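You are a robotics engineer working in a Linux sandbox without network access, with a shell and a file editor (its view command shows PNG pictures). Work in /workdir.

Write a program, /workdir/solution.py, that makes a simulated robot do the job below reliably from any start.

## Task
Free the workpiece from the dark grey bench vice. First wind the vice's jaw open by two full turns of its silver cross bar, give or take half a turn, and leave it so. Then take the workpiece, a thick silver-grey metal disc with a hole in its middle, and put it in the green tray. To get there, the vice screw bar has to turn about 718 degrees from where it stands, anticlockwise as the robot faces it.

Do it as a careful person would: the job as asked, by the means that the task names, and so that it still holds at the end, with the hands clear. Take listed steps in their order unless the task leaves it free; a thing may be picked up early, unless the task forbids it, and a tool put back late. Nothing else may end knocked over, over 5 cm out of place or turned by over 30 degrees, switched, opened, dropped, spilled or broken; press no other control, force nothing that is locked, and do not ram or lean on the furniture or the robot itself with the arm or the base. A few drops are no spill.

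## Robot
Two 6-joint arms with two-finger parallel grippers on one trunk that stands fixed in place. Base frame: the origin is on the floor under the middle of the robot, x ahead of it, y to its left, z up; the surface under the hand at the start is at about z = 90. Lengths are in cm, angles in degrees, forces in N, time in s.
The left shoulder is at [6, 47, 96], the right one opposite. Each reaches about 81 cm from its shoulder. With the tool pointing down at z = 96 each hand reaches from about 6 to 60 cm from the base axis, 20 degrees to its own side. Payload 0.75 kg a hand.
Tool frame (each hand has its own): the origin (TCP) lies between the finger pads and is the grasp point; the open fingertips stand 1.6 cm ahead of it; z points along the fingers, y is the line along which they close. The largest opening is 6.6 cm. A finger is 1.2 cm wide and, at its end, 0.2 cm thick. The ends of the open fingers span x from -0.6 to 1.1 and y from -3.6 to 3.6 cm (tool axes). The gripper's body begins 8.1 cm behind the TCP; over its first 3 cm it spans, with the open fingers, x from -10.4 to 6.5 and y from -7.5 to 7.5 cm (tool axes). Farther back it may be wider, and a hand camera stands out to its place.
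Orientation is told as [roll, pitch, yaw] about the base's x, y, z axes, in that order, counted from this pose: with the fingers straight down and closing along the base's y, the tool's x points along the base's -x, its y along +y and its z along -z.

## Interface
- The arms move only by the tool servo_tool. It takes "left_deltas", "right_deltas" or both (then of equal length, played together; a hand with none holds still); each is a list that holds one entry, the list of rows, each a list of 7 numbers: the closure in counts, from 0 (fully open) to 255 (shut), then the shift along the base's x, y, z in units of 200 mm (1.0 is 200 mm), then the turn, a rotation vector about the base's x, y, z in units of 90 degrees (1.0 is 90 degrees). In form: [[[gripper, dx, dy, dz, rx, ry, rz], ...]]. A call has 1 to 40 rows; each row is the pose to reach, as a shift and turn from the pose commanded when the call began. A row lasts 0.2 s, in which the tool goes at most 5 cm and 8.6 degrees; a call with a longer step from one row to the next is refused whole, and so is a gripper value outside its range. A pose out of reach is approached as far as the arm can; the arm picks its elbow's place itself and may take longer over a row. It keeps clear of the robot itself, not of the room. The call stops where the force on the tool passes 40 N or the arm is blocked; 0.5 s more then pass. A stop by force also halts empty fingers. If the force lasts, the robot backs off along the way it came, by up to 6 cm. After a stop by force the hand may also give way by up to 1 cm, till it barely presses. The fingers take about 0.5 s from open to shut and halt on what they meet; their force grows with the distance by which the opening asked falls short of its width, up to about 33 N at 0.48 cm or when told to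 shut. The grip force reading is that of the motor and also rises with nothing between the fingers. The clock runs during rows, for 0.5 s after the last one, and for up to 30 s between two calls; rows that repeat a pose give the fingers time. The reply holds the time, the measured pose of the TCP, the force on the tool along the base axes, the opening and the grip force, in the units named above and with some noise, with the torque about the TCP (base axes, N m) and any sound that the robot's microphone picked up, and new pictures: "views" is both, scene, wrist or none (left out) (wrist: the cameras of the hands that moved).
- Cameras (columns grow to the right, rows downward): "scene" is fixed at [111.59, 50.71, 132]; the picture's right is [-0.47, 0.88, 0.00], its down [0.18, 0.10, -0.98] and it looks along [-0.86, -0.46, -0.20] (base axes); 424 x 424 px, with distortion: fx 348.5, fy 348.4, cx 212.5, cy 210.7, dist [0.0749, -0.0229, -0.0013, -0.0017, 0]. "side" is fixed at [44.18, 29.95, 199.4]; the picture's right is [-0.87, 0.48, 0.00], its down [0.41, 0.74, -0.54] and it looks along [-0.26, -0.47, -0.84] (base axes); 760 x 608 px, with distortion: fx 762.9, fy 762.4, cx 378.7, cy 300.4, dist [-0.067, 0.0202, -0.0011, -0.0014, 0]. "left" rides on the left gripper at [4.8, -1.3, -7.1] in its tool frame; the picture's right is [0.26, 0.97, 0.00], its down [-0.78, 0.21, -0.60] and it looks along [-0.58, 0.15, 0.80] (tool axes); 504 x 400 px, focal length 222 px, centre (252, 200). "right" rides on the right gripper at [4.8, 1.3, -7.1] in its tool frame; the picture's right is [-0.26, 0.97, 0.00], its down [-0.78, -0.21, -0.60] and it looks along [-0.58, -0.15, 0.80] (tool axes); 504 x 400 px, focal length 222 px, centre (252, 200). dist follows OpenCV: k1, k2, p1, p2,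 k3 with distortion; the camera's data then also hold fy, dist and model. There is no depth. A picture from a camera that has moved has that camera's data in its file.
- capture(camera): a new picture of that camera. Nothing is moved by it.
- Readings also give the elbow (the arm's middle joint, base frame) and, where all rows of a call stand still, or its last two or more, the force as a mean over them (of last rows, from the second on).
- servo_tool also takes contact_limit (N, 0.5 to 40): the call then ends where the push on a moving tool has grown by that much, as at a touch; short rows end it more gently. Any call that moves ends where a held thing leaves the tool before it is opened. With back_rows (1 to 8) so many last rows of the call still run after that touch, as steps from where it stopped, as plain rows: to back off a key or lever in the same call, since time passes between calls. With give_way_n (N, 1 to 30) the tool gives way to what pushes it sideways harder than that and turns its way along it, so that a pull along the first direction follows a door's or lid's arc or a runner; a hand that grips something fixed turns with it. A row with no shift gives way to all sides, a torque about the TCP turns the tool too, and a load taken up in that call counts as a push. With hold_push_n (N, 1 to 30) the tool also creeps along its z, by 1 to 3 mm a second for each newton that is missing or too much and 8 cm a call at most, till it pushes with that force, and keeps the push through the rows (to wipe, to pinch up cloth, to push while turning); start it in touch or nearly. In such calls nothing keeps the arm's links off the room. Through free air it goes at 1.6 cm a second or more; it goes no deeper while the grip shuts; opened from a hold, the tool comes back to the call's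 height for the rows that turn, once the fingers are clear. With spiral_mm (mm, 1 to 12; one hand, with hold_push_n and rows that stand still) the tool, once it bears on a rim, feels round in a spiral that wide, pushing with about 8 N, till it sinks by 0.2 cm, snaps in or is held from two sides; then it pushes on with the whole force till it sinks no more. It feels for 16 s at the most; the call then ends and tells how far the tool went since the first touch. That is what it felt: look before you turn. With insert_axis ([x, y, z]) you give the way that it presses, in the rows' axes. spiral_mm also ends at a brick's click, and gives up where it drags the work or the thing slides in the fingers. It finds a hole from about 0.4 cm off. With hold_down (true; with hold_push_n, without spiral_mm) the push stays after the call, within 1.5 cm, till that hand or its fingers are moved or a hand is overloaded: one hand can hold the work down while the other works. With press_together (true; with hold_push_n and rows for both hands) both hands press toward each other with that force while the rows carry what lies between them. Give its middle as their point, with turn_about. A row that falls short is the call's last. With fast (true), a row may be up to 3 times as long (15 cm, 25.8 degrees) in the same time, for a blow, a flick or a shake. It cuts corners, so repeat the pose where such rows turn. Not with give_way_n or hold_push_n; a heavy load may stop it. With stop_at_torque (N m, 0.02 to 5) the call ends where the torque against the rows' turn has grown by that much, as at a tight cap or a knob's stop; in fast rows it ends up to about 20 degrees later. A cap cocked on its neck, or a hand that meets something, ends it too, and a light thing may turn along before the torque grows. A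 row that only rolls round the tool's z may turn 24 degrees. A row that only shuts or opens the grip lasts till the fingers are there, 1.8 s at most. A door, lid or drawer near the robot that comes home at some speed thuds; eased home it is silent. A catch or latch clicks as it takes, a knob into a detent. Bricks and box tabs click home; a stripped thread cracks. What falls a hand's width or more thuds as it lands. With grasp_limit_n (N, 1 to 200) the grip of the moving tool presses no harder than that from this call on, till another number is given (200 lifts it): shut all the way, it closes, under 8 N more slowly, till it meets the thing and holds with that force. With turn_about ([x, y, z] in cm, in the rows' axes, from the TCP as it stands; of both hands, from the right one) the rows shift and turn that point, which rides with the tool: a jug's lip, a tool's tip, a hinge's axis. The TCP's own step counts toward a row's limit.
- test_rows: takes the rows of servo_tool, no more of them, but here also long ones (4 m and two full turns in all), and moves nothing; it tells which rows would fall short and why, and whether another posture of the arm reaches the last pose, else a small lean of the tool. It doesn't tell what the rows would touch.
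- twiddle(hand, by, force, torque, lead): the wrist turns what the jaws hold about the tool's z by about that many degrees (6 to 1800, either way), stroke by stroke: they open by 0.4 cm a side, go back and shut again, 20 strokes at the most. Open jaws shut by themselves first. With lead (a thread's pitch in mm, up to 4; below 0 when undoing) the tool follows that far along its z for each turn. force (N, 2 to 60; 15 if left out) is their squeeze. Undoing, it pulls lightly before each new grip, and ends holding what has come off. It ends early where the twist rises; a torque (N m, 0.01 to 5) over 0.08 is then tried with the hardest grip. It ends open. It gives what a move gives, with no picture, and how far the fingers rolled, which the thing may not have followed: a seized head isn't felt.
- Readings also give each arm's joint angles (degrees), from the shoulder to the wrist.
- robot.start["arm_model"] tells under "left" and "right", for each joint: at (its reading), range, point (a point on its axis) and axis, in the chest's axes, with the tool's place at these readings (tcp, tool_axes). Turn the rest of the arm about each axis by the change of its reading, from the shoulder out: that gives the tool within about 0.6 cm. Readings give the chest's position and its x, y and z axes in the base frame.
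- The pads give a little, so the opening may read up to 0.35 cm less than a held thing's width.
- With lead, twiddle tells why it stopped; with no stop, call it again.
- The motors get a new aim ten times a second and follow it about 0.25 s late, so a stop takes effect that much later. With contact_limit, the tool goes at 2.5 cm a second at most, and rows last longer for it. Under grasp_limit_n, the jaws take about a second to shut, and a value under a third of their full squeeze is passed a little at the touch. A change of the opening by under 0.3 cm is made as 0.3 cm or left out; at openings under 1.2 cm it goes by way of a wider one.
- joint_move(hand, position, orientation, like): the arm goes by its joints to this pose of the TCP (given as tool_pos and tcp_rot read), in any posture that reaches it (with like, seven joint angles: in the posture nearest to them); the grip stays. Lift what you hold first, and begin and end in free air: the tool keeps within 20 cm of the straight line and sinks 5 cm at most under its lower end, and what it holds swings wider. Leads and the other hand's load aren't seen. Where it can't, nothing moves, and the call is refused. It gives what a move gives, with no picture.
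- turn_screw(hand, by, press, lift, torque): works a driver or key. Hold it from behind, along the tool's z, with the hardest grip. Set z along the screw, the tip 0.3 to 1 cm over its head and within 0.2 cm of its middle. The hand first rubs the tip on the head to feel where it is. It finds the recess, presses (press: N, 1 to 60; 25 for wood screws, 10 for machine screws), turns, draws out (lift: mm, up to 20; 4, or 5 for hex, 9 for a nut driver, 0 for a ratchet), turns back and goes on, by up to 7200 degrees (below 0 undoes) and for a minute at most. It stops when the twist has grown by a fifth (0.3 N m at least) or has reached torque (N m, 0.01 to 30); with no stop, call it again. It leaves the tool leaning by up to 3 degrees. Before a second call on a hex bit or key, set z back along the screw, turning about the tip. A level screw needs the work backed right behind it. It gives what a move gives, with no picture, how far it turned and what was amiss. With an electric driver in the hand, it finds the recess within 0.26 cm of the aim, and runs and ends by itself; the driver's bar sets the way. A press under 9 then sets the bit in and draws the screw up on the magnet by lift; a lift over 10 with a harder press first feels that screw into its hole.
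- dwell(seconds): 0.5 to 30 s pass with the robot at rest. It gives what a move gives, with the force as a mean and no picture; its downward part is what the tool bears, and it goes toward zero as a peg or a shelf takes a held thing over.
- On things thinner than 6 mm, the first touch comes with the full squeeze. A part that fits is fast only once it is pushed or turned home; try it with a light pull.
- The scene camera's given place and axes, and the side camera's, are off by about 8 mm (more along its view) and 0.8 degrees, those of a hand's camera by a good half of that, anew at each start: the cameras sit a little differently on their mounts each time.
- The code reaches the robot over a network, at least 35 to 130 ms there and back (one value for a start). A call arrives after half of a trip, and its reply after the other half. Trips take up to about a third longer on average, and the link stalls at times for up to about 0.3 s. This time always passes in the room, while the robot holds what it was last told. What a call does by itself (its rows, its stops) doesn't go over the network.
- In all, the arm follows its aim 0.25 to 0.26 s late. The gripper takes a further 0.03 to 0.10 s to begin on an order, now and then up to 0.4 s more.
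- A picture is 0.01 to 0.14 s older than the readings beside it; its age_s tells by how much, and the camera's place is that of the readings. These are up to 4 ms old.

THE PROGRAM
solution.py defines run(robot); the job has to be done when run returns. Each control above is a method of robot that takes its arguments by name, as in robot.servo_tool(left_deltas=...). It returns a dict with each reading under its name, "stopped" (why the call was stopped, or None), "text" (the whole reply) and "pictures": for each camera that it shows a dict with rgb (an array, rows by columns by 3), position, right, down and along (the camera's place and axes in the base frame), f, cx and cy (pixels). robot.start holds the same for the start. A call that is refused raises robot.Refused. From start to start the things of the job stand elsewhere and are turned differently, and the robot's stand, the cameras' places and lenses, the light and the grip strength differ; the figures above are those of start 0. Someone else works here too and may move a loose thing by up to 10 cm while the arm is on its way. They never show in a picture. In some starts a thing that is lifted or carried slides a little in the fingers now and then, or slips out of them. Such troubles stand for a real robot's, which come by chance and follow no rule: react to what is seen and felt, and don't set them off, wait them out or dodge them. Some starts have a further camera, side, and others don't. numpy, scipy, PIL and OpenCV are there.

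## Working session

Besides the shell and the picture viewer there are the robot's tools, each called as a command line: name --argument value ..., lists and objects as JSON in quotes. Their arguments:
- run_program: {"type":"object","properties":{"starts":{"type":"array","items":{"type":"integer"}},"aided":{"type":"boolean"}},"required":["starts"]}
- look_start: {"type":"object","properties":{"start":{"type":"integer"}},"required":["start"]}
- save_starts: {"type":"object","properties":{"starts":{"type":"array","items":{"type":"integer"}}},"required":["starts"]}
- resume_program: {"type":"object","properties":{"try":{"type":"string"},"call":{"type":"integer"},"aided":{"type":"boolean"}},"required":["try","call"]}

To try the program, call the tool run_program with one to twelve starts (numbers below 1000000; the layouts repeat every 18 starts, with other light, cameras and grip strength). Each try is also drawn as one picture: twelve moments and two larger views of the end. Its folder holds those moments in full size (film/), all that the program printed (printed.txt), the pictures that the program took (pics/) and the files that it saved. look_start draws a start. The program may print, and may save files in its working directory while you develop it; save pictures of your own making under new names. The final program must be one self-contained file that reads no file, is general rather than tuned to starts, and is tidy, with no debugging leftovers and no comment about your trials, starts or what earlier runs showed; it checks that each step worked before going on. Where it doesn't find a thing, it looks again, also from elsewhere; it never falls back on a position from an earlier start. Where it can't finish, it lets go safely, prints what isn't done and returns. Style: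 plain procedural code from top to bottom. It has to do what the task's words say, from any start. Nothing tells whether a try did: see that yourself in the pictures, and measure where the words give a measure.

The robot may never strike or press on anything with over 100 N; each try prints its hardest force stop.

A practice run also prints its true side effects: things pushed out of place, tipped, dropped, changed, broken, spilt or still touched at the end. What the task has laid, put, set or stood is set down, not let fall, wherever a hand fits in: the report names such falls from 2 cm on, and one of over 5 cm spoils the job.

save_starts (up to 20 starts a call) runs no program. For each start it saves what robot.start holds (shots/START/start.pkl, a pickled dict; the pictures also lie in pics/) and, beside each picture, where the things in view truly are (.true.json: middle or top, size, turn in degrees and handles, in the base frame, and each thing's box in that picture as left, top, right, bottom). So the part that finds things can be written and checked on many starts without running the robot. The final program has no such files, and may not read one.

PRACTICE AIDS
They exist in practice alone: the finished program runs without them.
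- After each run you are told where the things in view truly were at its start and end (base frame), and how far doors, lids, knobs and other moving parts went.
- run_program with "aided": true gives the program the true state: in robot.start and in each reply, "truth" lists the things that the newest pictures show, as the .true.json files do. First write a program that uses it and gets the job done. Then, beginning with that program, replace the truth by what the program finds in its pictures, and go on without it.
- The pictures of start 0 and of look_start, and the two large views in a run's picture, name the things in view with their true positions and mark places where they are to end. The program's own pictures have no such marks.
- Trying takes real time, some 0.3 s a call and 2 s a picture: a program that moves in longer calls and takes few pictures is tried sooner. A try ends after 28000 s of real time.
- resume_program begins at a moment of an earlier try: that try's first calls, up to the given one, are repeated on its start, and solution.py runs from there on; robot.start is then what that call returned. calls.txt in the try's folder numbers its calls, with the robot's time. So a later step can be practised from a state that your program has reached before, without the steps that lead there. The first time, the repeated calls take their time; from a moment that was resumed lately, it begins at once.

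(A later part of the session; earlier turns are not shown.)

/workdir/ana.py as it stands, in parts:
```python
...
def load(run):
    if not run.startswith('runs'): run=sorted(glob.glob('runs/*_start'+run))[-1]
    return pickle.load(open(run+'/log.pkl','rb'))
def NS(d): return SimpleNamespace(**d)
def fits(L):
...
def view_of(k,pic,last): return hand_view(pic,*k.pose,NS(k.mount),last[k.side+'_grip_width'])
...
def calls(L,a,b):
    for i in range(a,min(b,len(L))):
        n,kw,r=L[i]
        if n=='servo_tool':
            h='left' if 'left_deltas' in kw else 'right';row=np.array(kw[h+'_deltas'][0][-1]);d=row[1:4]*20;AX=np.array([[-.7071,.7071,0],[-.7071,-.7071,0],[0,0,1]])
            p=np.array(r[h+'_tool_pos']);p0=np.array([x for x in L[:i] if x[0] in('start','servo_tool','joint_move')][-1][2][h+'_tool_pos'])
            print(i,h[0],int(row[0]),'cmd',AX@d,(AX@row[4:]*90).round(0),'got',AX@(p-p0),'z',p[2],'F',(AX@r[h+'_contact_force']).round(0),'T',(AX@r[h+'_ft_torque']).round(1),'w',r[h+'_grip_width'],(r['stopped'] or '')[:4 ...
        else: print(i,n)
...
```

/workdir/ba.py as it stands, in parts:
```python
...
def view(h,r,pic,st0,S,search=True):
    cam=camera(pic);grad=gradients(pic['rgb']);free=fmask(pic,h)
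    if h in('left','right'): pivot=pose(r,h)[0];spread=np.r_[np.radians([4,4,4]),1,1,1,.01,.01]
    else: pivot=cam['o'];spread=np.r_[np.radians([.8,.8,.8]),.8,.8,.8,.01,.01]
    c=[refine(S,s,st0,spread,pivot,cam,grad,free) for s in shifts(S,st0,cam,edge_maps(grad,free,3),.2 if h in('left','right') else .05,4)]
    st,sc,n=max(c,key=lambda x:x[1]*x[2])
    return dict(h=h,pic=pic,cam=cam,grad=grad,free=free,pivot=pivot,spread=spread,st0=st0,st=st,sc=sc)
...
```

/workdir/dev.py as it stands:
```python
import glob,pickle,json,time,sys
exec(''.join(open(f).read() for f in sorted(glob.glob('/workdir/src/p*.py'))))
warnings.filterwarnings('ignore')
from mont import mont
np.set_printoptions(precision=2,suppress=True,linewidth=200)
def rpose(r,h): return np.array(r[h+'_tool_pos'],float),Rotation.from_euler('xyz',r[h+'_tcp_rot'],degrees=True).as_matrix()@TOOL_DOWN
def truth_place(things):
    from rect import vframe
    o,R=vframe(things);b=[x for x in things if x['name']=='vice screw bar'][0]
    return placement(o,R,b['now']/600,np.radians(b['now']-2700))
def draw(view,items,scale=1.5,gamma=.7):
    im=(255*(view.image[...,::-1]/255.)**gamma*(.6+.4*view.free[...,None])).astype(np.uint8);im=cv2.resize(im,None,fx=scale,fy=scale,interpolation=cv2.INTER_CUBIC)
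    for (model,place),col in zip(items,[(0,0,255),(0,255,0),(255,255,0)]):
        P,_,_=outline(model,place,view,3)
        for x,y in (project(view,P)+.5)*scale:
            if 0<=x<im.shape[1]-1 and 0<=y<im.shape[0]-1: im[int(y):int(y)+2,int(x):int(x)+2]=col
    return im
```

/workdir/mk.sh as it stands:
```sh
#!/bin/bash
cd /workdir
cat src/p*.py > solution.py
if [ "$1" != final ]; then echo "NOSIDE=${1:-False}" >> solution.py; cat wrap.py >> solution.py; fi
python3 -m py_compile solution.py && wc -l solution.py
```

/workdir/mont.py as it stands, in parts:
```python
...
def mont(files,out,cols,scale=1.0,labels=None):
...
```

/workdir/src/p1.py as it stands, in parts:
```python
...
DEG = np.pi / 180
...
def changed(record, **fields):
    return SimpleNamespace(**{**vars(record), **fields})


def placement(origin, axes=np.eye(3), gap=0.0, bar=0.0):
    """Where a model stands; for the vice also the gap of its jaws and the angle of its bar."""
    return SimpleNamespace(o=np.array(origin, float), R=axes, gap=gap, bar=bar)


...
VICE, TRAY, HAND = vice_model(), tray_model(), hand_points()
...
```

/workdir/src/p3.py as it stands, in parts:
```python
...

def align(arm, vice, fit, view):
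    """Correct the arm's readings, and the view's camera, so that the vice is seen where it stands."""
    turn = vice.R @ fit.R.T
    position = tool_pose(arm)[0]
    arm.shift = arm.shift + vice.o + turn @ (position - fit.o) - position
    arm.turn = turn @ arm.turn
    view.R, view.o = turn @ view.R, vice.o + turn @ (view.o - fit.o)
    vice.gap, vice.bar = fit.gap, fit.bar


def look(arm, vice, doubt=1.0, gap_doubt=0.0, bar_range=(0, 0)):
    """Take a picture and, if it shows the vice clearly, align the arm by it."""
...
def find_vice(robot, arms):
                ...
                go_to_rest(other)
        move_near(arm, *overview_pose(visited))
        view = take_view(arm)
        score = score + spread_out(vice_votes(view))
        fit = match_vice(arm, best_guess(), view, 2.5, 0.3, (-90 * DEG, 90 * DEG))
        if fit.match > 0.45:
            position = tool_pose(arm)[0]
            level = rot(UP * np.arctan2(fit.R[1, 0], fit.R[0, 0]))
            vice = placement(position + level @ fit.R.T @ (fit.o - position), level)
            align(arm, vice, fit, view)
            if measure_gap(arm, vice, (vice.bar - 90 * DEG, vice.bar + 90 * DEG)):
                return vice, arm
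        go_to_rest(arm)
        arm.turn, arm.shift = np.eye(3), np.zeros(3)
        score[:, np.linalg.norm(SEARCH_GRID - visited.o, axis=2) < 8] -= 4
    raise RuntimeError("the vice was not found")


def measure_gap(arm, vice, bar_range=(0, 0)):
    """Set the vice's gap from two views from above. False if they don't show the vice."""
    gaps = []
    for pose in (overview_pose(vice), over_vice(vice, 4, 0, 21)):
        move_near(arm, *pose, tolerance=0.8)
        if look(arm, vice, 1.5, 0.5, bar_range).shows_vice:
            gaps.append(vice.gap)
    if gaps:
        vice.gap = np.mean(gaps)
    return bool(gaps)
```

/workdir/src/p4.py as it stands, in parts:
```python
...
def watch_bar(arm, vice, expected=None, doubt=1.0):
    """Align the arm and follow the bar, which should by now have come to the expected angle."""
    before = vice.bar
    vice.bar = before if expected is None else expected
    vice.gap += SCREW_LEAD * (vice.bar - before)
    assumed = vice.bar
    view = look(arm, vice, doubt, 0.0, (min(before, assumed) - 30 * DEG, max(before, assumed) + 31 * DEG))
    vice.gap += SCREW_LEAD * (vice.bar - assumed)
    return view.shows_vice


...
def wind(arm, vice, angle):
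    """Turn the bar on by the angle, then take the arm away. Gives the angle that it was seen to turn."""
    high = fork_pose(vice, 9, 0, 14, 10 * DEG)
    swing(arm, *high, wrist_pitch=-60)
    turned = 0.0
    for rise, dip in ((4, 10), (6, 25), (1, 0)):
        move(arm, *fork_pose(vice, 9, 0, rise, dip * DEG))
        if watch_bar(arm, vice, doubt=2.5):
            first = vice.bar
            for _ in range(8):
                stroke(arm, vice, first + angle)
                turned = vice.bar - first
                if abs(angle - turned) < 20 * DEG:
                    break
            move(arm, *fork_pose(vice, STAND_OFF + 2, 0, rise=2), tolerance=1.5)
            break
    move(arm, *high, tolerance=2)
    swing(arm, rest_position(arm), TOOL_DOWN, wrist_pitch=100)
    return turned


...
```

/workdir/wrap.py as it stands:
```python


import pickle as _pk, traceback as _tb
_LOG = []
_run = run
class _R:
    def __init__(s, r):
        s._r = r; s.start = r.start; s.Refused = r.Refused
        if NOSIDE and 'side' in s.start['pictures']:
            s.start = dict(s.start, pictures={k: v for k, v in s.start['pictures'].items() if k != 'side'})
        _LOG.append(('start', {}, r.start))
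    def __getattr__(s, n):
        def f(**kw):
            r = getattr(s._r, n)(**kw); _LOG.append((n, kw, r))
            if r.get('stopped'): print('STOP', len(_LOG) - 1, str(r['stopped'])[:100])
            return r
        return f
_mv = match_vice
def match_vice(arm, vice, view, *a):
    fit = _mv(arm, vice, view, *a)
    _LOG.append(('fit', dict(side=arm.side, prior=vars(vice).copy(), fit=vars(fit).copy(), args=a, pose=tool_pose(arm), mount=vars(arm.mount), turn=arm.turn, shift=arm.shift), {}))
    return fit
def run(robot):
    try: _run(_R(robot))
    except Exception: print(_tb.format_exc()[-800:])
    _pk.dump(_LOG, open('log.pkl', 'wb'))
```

run_program --starts '[102,103,109,110,111,112]' --aided true

```text
start 102: the program ran to its end; ended at 342 s after 278 calls; force stops 0; side effects: none; picture: runs/012_start102/film.png
truly, at the start (base frame, cm): vice screw bar middle [19.1, -14.8, 95.8], turned to 2701.7 degrees (shut 0.0, open 4680.0); seal carrier middle [25.5, -22.0, 99.3], turned -135.0 degrees; green weighing tray middle [38.9, -36.1, 90.8], turned -135.0 degrees; vice jaw middle [24.6, -20.4, 97.3], slid to 4.5 (shut 0.0, open 8.0); ink pad middle [47.7, -51.2, 90.8], turned -135.0 degrees
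truly, at the end (base frame, cm): vice screw bar middle [18.2, -14.0, 95.8], turned to 3420.6 degrees (shut 0.0, open 4680.0); seal carrier middle [39.5, -36.6, 91.0], turned 139.0 degrees; green weighing tray middle [38.9, -36.0, 90.8], turned -135.0 degrees; ink pad middle [47.7, -51.2, 90.8], turned -135.0 degrees; vice jaw middle [23.8, -19.6, 97.3], slid to 5.7 (shut 0.0, open 8.0); rubber stamp middle [58.0, -62.2, 93.9], turned -125.0 degrees; job card middle [61.5, -44.5, 90.0], turned -131.0 degrees
truly, parts that move: vice screw bar turns from 0 (shut) to 4680 (open) degrees: 2701.7 at the start, 2701.7 to 3420.6 on the way, 3420.6 at the end; vice jaw slides from 0 (shut) to 80 (open) mm: 45 at the start, 45 to 57 on the way, 57 at the end
The bar has turned by 719 degrees, the jaw by 1.18 cm.
found [3.4 0.5 9.2] 0 0.81 true [3.3 0.3 8.8] 0
DROP at -1.8 --found [2.6 0.6 9.2] 0 0.86 true [2.5 0.4 8.8] 180
DROP at -3.8 -found [-5.   0.6 11.2] 42 0.74 true [-5.2  0.6 10.8] 136
DROP at -2.0 found [-8.4  0.4 10. ] 2 0.68 true [-8.6  0.5  9.8] 180
found [-8.4  0.4 10.1] 2 0.61 true [-8.6  0.5  9.8] 180
found [-17.6   0.9   1. ] 1 0.95 true [-18.1   1.3   0.6] 180
The disc lies in the tray.

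start 103: the program ran to its end; ended at 371 s after 303 calls; force stops 0; side effects: none; picture: runs/012_start103/film.png
truly, at the start (base frame, cm): vice screw bar middle [19.1, -0.7, 95.8], turned to 2701.7 degrees (shut 0.0, open 4680.0); seal carrier middle [25.5, -7.9, 99.3], turned -135.0 degrees; green weighing tray middle [38.9, -21.9, 90.8], turned -135.0 degrees; vice jaw middle [24.6, -6.3, 97.3], slid to 4.5 (shut 0.0, open 8.0); ink pad middle [47.7, -37.1, 90.8], turned -135.0 degrees; job card middle [61.5, -30.4, 90.0], turned -131.0 degrees
truly, at the end (base frame, cm): vice screw bar middle [18.2, 0.2, 95.8], turned to 3420.1 degrees (shut 0.0, open 4680.0); seal carrier middle [39.3, -22.5, 91.0], turned -115.0 degrees; green weighing tray middle [39.0, -21.9, 90.8], turned -135.0 degrees; ink pad middle [47.8, -37.2, 90.8], turned -135.0 degrees; rubber stamp middle [58.0, -48.1, 93.9], turned -125.0 degrees; kitchen scale tare button middle [35.3, -81.2, 97.9], slid to -0.0 (shut 0.0, open 0.2); job card middle [61.5, -30.4, 90.0], turned -131.0 degrees; kitchen scale middle [45.3, -83.4, 96.9], turned -135.0 degrees
truly, parts that move: vice screw bar turns from 0 (shut) to 4680 (open) degrees: 2701.7 at the start, 2701.7 to 3420.1 on the way, 3420.1 at the end; vice jaw slides from 0 (shut) to 80 (open) mm: 45 at the start, 45 to 57 on the way, 57 at the end; kitchen scale tare button slides from 0 (shut) to 2 (open) mm: -0 at the start, -0 to -0 on the way, -0 at the end
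The bar has turned by 719 degrees, the jaw by 1.19 cm.
found [3.5 0.5 9.2] 2 0.7 true [3.8 0.6 9.2] 0
STOP 212 stopped in row 1 (right hand): the held thing left the tool; the commanded pose is now the measured 
pick failed 213
--found [3.3 0.7 9.2] 0 0.71 true [3.6 0.8 9.2] 0
DROP at -12.2 found [-24.5   3.2   2.1] 5 0.76 true [-25.1   3.    1.5] 25
found [-25.5   3.2   1.3] 8 0.82 true [-25.1   3.    1.5] 25
DROP at -8.0 found [-8.3  0.5 10. ] 1 0.67 true [-7.8  0.4 10.2] 0
found [-8.2  0.5 10.1] 2 0.61 true [-7.8  0.4 10.2] 0
STOP 332 stopped in row 2 (right hand): the held thing left the tool; the commanded pose is now the measured 
DROP at -2.4 found [-8.5 -0.8 10. ] 3 0.63 true [-8.1 -0.9 10.2] 0
found [-17.5   1.1   1. ] 1 0.93 true [-17.5   0.8   1. ] 0
The disc lies in the tray.

start 109: the program ran to its end; ended at 456 s after 310 calls; force stops 0; side effects: none; picture: runs/012_start109/film.png
truly, at the start (base frame, cm): vice screw bar middle [19.1, -7.8, 95.8], turned to 2701.7 degrees (shut 0.0, open 4680.0); seal carrier middle [25.5, -14.9, 99.3], turned -135.0 degrees; green weighing tray middle [38.9, -29.0, 90.8], turned -135.0 degrees; ink pad middle [47.7, -44.2, 90.8], turned -135.0 degrees; vice jaw middle [24.6, -13.3, 97.3], slid to 4.5 (shut 0.0, open 8.0); rubber stamp middle [58.0, -55.2, 93.9], turned -125.0 degrees; job card middle [61.5, -37.5, 90.0], turned -131.0 degrees
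truly, at the end (base frame, cm): vice screw bar middle [18.2, -6.9, 95.8], turned to 3431.3 degrees (shut 0.0, open 4680.0); seal carrier middle [51.3, -38.5, 92.3], turned -47.0 degrees; green weighing tray middle [38.9, -29.0, 90.8], turned -135.0 degrees; ink pad middle [46.1, -45.7, 90.8], turned -138.0 degrees; vice jaw middle [23.8, -12.5, 97.3], slid to 5.72 (shut 0.0, open 8.0); rubber stamp middle [58.0, -55.2, 93.9], turned -125.0 degrees; job card middle [61.5, -37.5, 90.0], turned -131.0 degrees
truly, parts that move: vice screw bar turns from 0 (shut) to 4680 (open) degrees: 2701.7 at the start, 2701.7 to 3431.3 on the way, 3431.3 at the end; vice jaw slides from 0 (shut) to 80 (open) mm: 45 at the start, 45 to 57.2 on the way, 57.2 at the end; tester lever turns from 0 (shut) to 36 (open) degrees: -0 at the start, -0 to -0 on the way, -0 at the end; bleed knob turns from 0 (shut) to 90 (open) degrees: 0 at the start, 0 to 0 on the way, 0 at the end
The bar has turned by 721 degrees, the jaw by 1.19 cm.
found [3.4 0.5 9.2] 1 0.77 true [3.6 0.2 9.2] 0
STOP 227 stopped in row 1 (right hand): the held thing left the tool; the commanded pose is now the measured 
pick failed 228
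--found [3.1 0.3 9.2] 1 0.7 true [ 3.2 -0.1  9.2] 0
DROP at -13.9 found [-32.1   2.    0.6] 2 0.7 true [-31.6  -1.    2.1] 3
found [-31.9   0.7   2.2] 3 0.66 true [-31.6  -1.    2.1] 3
DROP at -14.6 ------found [-33.   -2.1   0.6] 3 0.53 true [-32.3  -3.6   1.7] 148
--found [-32.5  -2.4   1.8] 11 0.47 true [-32.3  -3.6   1.7] 148
found [-32.5  -2.4   1.9] 9 0.46 true [-32.3  -3.6   1.7] 148
pick failed 386
--------Stopped: the disc was not found. Not done: putting the disc in the tray.

start 110: the program ran to its end; ended at 337 s after 287 calls; force stops 0; side effects: none; picture: runs/012_start110/film.png
truly, at the start (base frame, cm): vice screw bar middle [26.1, -7.8, 95.8], turned to 2701.7 degrees (shut 0.0, open 4680.0); seal carrier middle [32.6, -14.9, 99.3], turned -135.0 degrees; green weighing tray middle [46.0, -29.0, 90.8], turned -135.0 degrees; vice jaw middle [31.7, -13.3, 97.3], slid to 4.5 (shut 0.0, open 8.0); ink pad middle [54.8, -44.2, 90.8], turned -135.0 degrees
truly, at the end (base frame, cm): vice screw bar middle [25.3, -6.9, 95.8], turned to 3420.4 degrees (shut 0.0, open 4680.0); seal carrier middle [46.4, -29.5, 91.0], turned -119.0 degrees; green weighing tray middle [46.1, -29.0, 90.8], turned -135.0 degrees; ink pad middle [54.8, -44.2, 90.8], turned -135.0 degrees; vice jaw middle [30.9, -12.5, 97.3], slid to 5.7 (shut 0.0, open 8.0); rubber stamp middle [65.1, -55.2, 93.9], turned -125.0 degrees
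truly, parts that move: vice screw bar turns from 0 (shut) to 4680 (open) degrees: 2701.7 at the start, 2701.7 to 3420.4 on the way, 3420.4 at the end; vice jaw slides from 0 (shut) to 80 (open) mm: 45 at the start, 45 to 57 on the way, 57 at the end
The bar has turned by 719 degrees, the jaw by 1.18 cm.
found [3.4 0.5 9.2] 1 0.75 true [3.8 0.2 8.9] 0
DROP at -14.7 found [-16.6   1.3   1. ] 0 0.96 true [-16.6   0.1   0.7] 180
DROP at -1.0 --found [ 3.  -0.4  9.2] 0 0.73 true [ 3.4 -0.7  8.9] 0
DROP at -2.4 found [-9.3  0.8 10.1] 1 0.64 true [-9.7 -0.   9.9] 180
found [-17.4   1.1   1. ] 1 0.93 true [-17.4  -0.2   0.7] 180
The disc lies in the tray.

start 111: the program ran to its end; ended at 270 s after 194 calls; force stops 0; side effects: none; picture: runs/012_start111/film.png
truly, at the start (base frame, cm): vice screw bar middle [19.1, -7.8, 95.8], turned to 2701.7 degrees (shut 0.0, open 4680.0); seal carrier middle [25.5, -14.9, 99.3], turned -135.0 degrees; green weighing tray middle [38.9, -29.0, 90.8], turned -135.0 degrees; ink pad middle [47.7, -44.2, 90.8], turned -135.0 degrees; vice jaw middle [24.6, -13.3, 97.3], slid to 4.5 (shut 0.0, open 8.0); rubber stamp middle [58.0, -55.2, 93.9], turned -125.0 degrees; job card middle [61.5, -37.5, 90.0], turned -131.0 degrees
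truly, at the end (base frame, cm): vice screw bar middle [18.2, -6.9, 95.8], turned to 3420.7 degrees (shut 0.0, open 4680.0); seal carrier middle [43.1, -33.4, 92.7], turned -61.0 degrees; green weighing tray middle [40.6, -32.2, 90.8], turned -137.0 degrees; ink pad middle [47.7, -44.2, 90.8], turned -135.0 degrees; vice jaw middle [23.8, -12.5, 97.3], slid to 5.7 (shut 0.0, open 8.0); rubber stamp middle [58.0, -55.2, 93.9], turned -125.0 degrees; job card middle [61.5, -37.5, 90.0], turned -131.0 degrees
truly, parts that move: vice screw bar turns from 0 (shut) to 4680 (open) degrees: 2701.7 at the start, 2701.7 to 3420.7 on the way, 3420.7 at the end; vice jaw slides from 0 (shut) to 80 (open) mm: 45 at the start, 45 to 57 on the way, 57 at the end; tester lever turns from 0 (shut) to 36 (open) degrees: -0 at the start, -0 to -0 on the way, -0 at the end
The bar has turned by 719 degrees, the jaw by 1.18 cm.
found [3.4 0.5 9.2] 0 0.76 true [4.1 0.5 9.1] 0
DROP at -9.4 --------Stopped: the disc was not found. Not done: putting the disc in the tray.

start 112: the program ran to its end; ended at 473 s after 359 calls; force stops 0; side effects: none; picture: runs/012_start112/film.png
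truly, at the start (base frame, cm): vice screw bar middle [29.7, -11.3, 95.8], turned to 2701.7 degrees (shut 0.0, open 4680.0); seal carrier middle [36.2, -18.5, 99.3], turned -135.0 degrees; green weighing tray middle [49.5, -32.5, 90.8], turned -135.0 degrees; vice jaw middle [35.3, -16.9, 97.3], slid to 4.5 (shut 0.0, open 8.0); ink pad middle [58.3, -47.7, 90.8], turned -135.0 degrees
truly, at the end (base frame, cm): vice screw bar middle [28.8, -10.4, 95.8], turned to 3420.5 degrees (shut 0.0, open 4680.0); seal carrier middle [47.2, -31.5, 92.7], turned 134.0 degrees; green weighing tray middle [49.7, -32.7, 90.8], turned -135.0 degrees; ink pad middle [58.3, -47.7, 90.8], turned -135.0 degrees; vice jaw middle [34.4, -16.0, 97.3], slid to 5.7 (shut 0.0, open 8.0); rubber stamp middle [68.6, -58.7, 93.9], turned -125.0 degrees; job card middle [72.1, -41.0, 90.0], turned -131.0 degrees
truly, parts that move: vice screw bar turns from 0 (shut) to 4680 (open) degrees: 2701.7 at the start, 2701.7 to 3420.5 on the way, 3420.5 at the end; vice jaw slides from 0 (shut) to 80 (open) mm: 45 at the start, 45 to 57 on the way, 57 at the end
The bar has turned by 719 degrees, the jaw by 1.19 cm.
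found [3.4 0.5 9.2] 2 0.82 true [3.3 0.7 9. ] 0
DROP at -9.0 found [-8.4 -0.1 10. ] 1 0.59 true [-8.6  0.8 10. ] 0
found [-8.5 -0.1 10.1] 4 0.53 true [-8.6  0.8 10. ] 0
DROP at -4.2 found [-8.1  0.9 10. ] 1 0.75 true [-8.4  1.9 10. ] 0
DROP at -3.2 -found [-4.9  1.1 10.9] 5 0.67 true [-5.   1.8 11.1] 46
found [-4.7  1.2 11.3] 46 0.58 true [-5.   1.8 11.1] 46
found [-4.6  1.1 11.4] 46 0.51 true [-5.   1.8 11.1] 46
STOP 335 stopped in row 1 (right hand): the held thing left the tool; the commanded pose is now the measured 
pick failed 336
-found [-5.   1.  10.8] 4 0.69 true [-5.   1.8 11. ] 44
found [-4.9  1.1 11.2] 46 0.65 true [-5.   1.8 11. ] 44
STOP 402 stopped in row 11 (right hand): the held thing left the tool; the commanded pose is now the measured
found [-20.6   1.5   2. ] 16 0.8 true [-21.1   3.3   1.6] 158
STOP 432 stopped in row 1 (right hand): the held thing left the tool; the commanded pose is now the measured 
pick failed 433
--------Stopped: the disc was not found. Not done: putting the disc in the tray.
```

```bash
cd /workdir && python3 - <<'E'
from ana import *
L=load('109');prev=None
for i,(n,kw,r) in enumerate(L):
    for t in r.get('truth',[]):
        if t['name']=='vice screw bar' and i>150 and t['now']!=prev: prev=t['now'];print(i,n,kw.get('camera'),prev)
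idx=[i for i,(n,kw,r) in enumerate(L) if n=='joint_move']
calls(L,idx[1]-16,idx[1]+1)
E
python3 ana.py 109 | sed -n 36,46p | cut -c1-150
```

```text
151 servo_tool None 3389.1
174 servo_tool None 3390.2
175 servo_tool None 3391.2
179 servo_tool None 3429.3
180 servo_tool None 3431.0
181 capture left 3431.1
183 servo_tool None 3431.3
177 capture
178 fit
179 l 0 cmd [ 0.11 -0.35  0.74] [40.  0.  0.] got [ 0.27 -0.14  0.31] z 96.23 F [-5.  2. -8.] T [-0.5 -0.3 -0.5] w 6.6 
180 l 0 cmd [-0.16 -0.21  0.43] [ 2.  0. -1.] got [-0.01 -0.01  0.01] z 96.24 F [ -5.  12. -14.] T [-0.5  0.4  0.4] w 6.6 
181 capture
182 fit
183 l 0 cmd [0. 0. 0.] [-30.  -0.  -0.] got [-0.19 -0.13  0.88] z 97.12 F [-7. 11. -9.] T [0.1 0.1 0.3] w 6.6 
184 l 0 cmd [ 0.98 -0.14  0.01] [0. 0. 1.] got [ 0.78 -0.25  0.06] z 97.18 F [-12.  10.  -8.] T [ 0.  -0.3 -0.3] w 6.6 
185 l 0 cmd [ 1.18 -0.03 -0.04] [1. 0. 0.] got [ 1.24 -0.13  0.03] z 97.21 F [-10.  10.  -7.] T [-0.1 -0.3 -0.3] w 6.6 
186 l 0 cmd [ 0.92 -0.03 -0.06] [ 0. -0.  0.] got [ 0.93  0.01 -0.01] z 97.2 F [-11.  10.  -7.] T [-0.1 -0.3 -0.3] w 6.6 
187 l 0 cmd [ 0.98 -0.17 -0.04] [ 0. -0.  0.] got [ 0.95 -0.08 -0.01] z 97.19 F [-10.  10.  -8.] T [-0.1 -0.3 -0.3] w 6.6 
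188 l 0 cmd [ 1.   -0.23 -0.01] [ 0. -0. -0.] got [ 1.07 -0.21  0.06] z 97.25 F [-9.  9. -7.] T [-0.1 -0.3 -0.3] w 6.6 
189 capture
190 fit
191 l 0 cmd [2.12 0.27 1.41] [38.  0. -1.] got [2.16 0.38 1.57] z 98.82 F [-9. 11. -8.] T [-0.1 -0.3 -0.3] w 6.6 
192 l 0 cmd [ 0.28 -0.13 11.84] [  0. -10.  -1.] got [ 0.32 -0.13 11.32] z 110.14 F [ 2.  1. -8.] T [-0.1  0.2  0.3] w 6.6 
193 joint_move
 35  146 l m0.55 b0.60 M 235 dR[ 0.8 -0.2 -0.1] dt[-0.  -0.1 -0.5] gap5.50 bar  633 exp  633 true  634 tcp[0.5 0.3 0.6] roll   70
 36  149 l m0.59 b0.61 M 205 dR[-0.7  0.1  0.2] dt[ 0.   0.4 -0.4] gap5.59 bar  689 exp  687 true  689 tcp[ 0.5 -0.3  0.6] roll  126
 37  157 l m0.65 b0.73 M 271 dR[-0.7  0.4 -0.1] dt[0.  0.2 0. ] gap5.59 bar  690 exp  689 true  689 tcp[ 5.5 -0.3  0.4] roll   99
 38  160 l m0.64 b0.68 M 238 dR[ 1.  -0.   0.2] dt[-0.  -0.   0.9] gap5.59 bar  689 exp  690 true  689 tcp[ 5.8 -0.  -0.6] roll    3
 39  163 l m0.66 b0.67 M 297 dR[ 0.  -0.  -0.3] dt[ 0.   0.7 -0.1] gap5.59 bar  689 exp  689 true  689 tcp[ 5.6 -0.8 -0.3] roll  -94
 40  168 l m0.66 b0.71 M 322 dR[-0.  0.  0.] dt[-0.  -0.2  0.1] gap5.59 bar  689 exp  689 true  689 tcp[ 3.5  0.4 -0.3] roll  -93
 41  173 l m0.61 b0.72 M 299 dR[ 0.2  0.  -0. ] dt[ 0.  -0.2  0. ] gap5.59 bar  689 exp  689 true  689 tcp[ 0.5  0.3 -0. ] roll  -93
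 42  178 l m0.58 b0.61 M 270 dR[-0.1 -0.1  0.2] dt[-0.  -0.2  0.2] gap5.59 bar  691 exp  690 true  691 tcp[ 0.4  0.4 -0.6] roll  -52
 43  182 l m0.58 b0.59 M 238 dR[-0.1  0.4  0.1] dt[-0.1 -0.4  0. ] gap5.66 bar  731 exp  730 true  731 tcp[ 0.7  0.6 -0.3] roll  -12
 44  190 l m0.64 b0.67 M 264 dR[ 0.2 -0.3 -0.1] dt[ 0.2  0.6 -0. ] gap5.66 bar  731 exp  731 true  731 tcp[ 5.4 -0.4  0.8] roll  -38
 45  196 r m0.62 b0.20 M 333 dR[0.  0.5 0.2] dt[ 0.2  0.3 -0. ] gap5.67 bar  731 exp  731 true  731 tcp[-5.7 -0.4 18.1] roll   -4
```

```bash
cd /workdir && python3 ana.py 109 | sed -n 1,14p | cut -c1-150
```

```text
  0    3 r m0.60 b0.20 M 296 dR[0.3 1.3 1.1] dt[ 0.8 -0.1 -0.1] gap4.52 bar    1 exp    0 true    2 tcp[-5.1  0.3 18. ] roll  -95
  1    6 r m0.59 b0.20 M 289 dR[-0.1  0.   0.1] dt[0.2 0.1 0. ] gap4.49 bar    3 exp    1 true    2 tcp[-4.1 -0.1 18.2] roll -132
  2   10 r m0.63 b0.26 M 358 dR[ 0.2 -0.3 -0.1] dt[-0.2 -0.4  0. ] gap4.54 bar   42 exp    3 true    2 tcp[-8.   0.4 15.1] roll   19
  3   15 l m0.54 b0.15 M 183 dR[1.5 0.2 4.4] dt[-0.7  0.5  0.6] gap4.51 bar   10 exp   42 true    2 tcp[ 9.8 -0.6  3.6] roll   -3
  4   18 l m0.65 b0.77 M 277 dR[ 0.4  0.7 -0.4] dt[0.1 0.1 0.1] gap4.46 bar    1 exp   10 true    2 tcp[ 5.7 -0.1 -0.6] roll  -54
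  5   22 l m0.65 b0.77 M 297 dR[-0.1 -0.4  0. ] dt[ 0.1 -0.2  0.1] gap4.44 bar    1 exp    1 true    2 tcp[3.6 0.4 0.1] roll  -52
  6   27 l m0.66 b0.78 M 329 dR[0.  0.1 0.2] dt[-0.  -0.2  0. ] gap4.44 bar    2 exp    1 true    2 tcp[0.5 0.3 0.1] roll  -53
  7   31 l m0.57 b0.58 M 240 dR[-0.4 -0.4  0.1] dt[-0.1 -0.4 -0.1] gap4.49 bar   31 exp   29 true   31 tcp[ 0.5  0.5 -0.1] roll    8
  8   36 l m0.56 b0.58 M 260 dR[0.  0.  0.1] dt[ 0.1 -0.1 -0.6] gap4.59 bar   89 exp   88 true   89 tcp[0.4 0.3 0.3] roll   66
  9   39 l m0.59 b0.63 M 205 dR[-0.9  0.5 -0.2] dt[ 0.   0.3 -0.4] gap4.68 bar  147 exp  145 true  146 tcp[ 0.6 -0.2  0.6] roll  124
 10   47 l m0.66 b0.72 M 281 dR[ 0.5 -0.2  0. ] dt[-0.   0.2  0. ] gap4.68 bar  147 exp  147 true  146 tcp[ 5.6 -0.4  0.4] roll   97
 11   50 l m0.64 b0.71 M 246 dR[0.6 0.1 0.1] dt[-0.   0.1  0.8] gap4.68 bar  146 exp  147 true  146 tcp[ 5.7 -0.2 -0.5] roll    0
 12   53 l m0.66 b0.62 M 298 dR[ 0.1 -0.1 -0.2] dt[-0.   0.7 -0.1] gap4.68 bar  146 exp  146 true  146 tcp[ 5.6 -0.6 -0.2] roll  -97
 13   57 l m0.63 b0.63 M 292 dR[-0.2  0.1 -0.1] dt[ 0.  -0.2  0.1] gap4.68 bar  146 exp  146 true  146 tcp[3.6 0.2 0.1] roll  -96
```

```bash
cd /workdir && cat > t18.py <<'E'
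from ana import *
first=[];rest=[];pic=[]
for run in sorted(glob.glob('runs/009_*')+glob.glob('runs/01*_*')):
    if not glob.glob(run+'/log.pkl'): continue
    F=fits(load(run));l=[f for f in F if f[1].side=='left']
    first.append((l[0][1].fit['bar_match'],l[0][1].fit['bar']/DEG,l[0][1].fit['match']));rest+=[f[1].fit['bar_match'] for f in l[1:]]
    if run[5:]in('012_start109','012_start110'): pic+=[draw(view_of(*f[1:4]),[(VICE,NS(f[1].fit))],1) for f in (F[2],l[0],l[1])]
print(np.array(first).T.round(2));print(np.percentile(rest,[0,1,5,50]))
mont(pic,'v/a.png',3,1)
E
python3 t18.py
```

```text
[[   0.73    0.76    0.8     0.79    0.74    0.79    0.62    0.7     0.74    0.75    0.67    0.72    0.79    0.77    0.78    0.67    0.7     0.77    0.72    0.7     0.79    0.74    0.7     0.72
     0.75    0.68    0.72    0.68    0.15    0.7     0.69    0.7 ]
 [   1.55    1.56    1.54    1.6     1.53    1.31 -178.46    1.81    1.67 -178.38    1.6     1.66    1.52    1.58    1.64    1.5     1.46    1.47    1.58    1.55    1.58    1.58    1.49    1.56
     1.66    1.57    1.66    1.51   10.15    1.43    1.48    1.69]
 [   0.66    0.71    0.73    0.71    0.69    0.68    0.66    0.65    0.71    0.73    0.64    0.67    0.73    0.74    0.74    0.64    0.67    0.7     0.7     0.67    0.75    0.73    0.67    0.69
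     0.62    0.67    0.7     0.67    0.54    0.68    0.69    0.65]]
[0.49 0.53 0.56 0.68]
```

View /workdir/v/a.png

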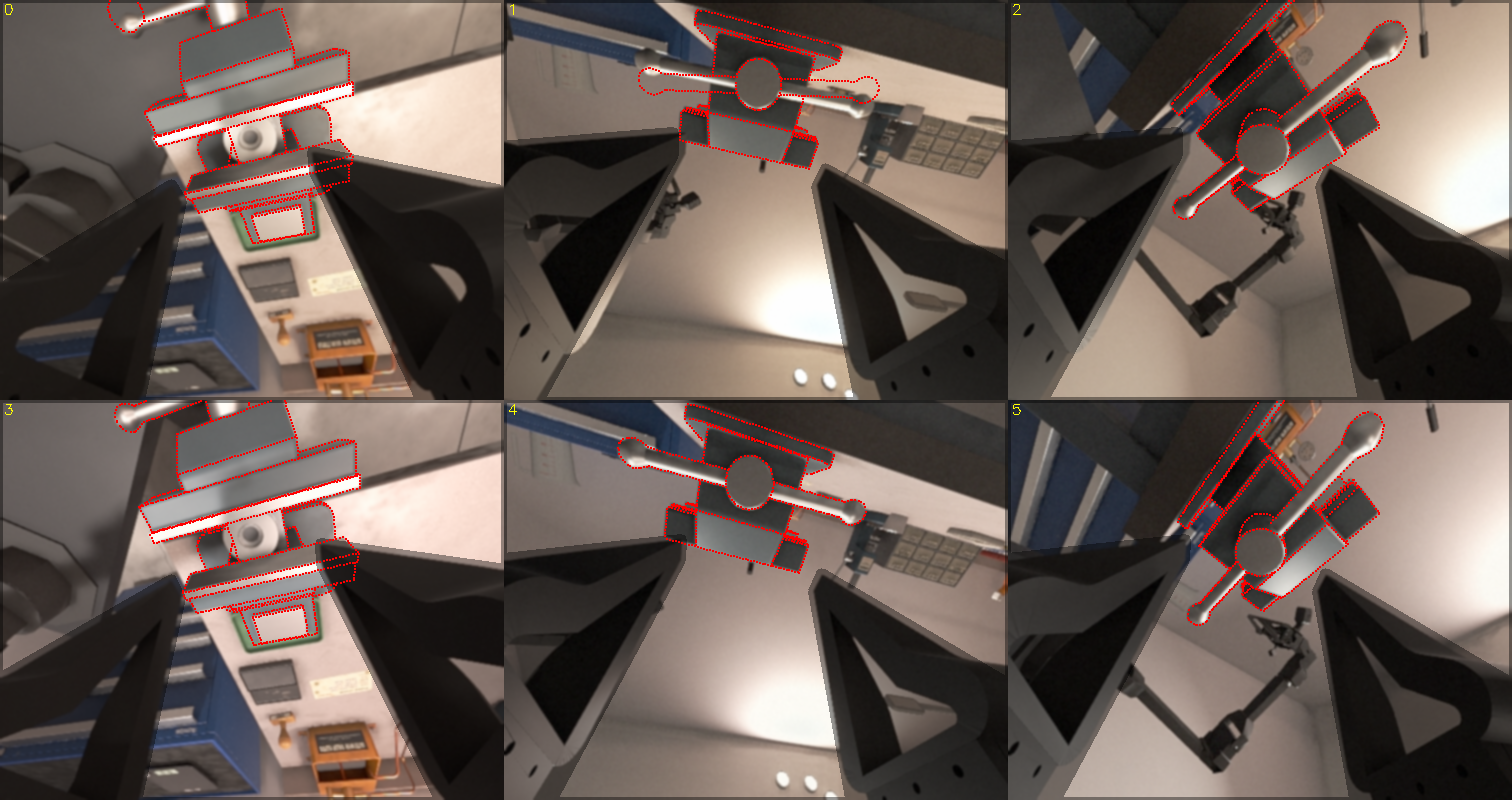

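```bash
cd /workdir && python3 - <<'E'
p=open('src/p3.py').read()
p=p.replace("""            align(arm, vice, fit, view)
            return changed(view, shows_vice=True)
    return changed(view, shows_vice=False)
""","""            align(arm, vice, fit, view)
            shows_bar = fit.bar_match > 0.35
            vice.gap, vice.bar = fit.gap, fit.bar if shows_bar else vice.bar
            return changed(view, shows_vice=True, shows_bar=shows_bar)
    return changed(view, shows_vice=False, shows_bar=False)
""")
p=p.replace("""    view.R, view.o = turn @ view.R, vice.o + turn @ (view.o - fit.o)
    vice.gap, vice.bar = fit.gap, fit.bar
""","""    view.R, view.o = turn @ view.R, vice.o + turn @ (view.o - fit.o)
""")
p=p.replace("vice = placement(position + level @ fit.R.T @ (fit.o - position), level)","vice = placement(position + level @ fit.R.T @ (fit.o - position), level, fit.gap, fit.bar)")
p=p.replace("if measure_gap(arm, vice, (vice.bar - 90 * DEG, vice.bar + 90 * DEG)):","if measure_gap(arm, vice):")
p=p.replace("def measure_gap(arm, vice, bar_range=(0, 0)):","def measure_gap(arm, vice):").replace("look(arm, vice, 1.5, 0.5, bar_range)","look(arm, vice, 1.5, 0.5)")
open('src/p3.py','w').write(p)
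p=open('src/p4.py').read()
p=p.replace("    return view.shows_vice\n","    return view.shows_bar\n")
p=p.replace("        if watch_bar(arm, vice, doubt=2.5):\n","        if look(arm, vice, 2.5, 0.0, (vice.bar - 90 * DEG, vice.bar + 90 * DEG)).shows_bar:\n")
open('src/p4.py','w').write(p)
E
./mk.sh True
```

```text
1046 solution.py
```

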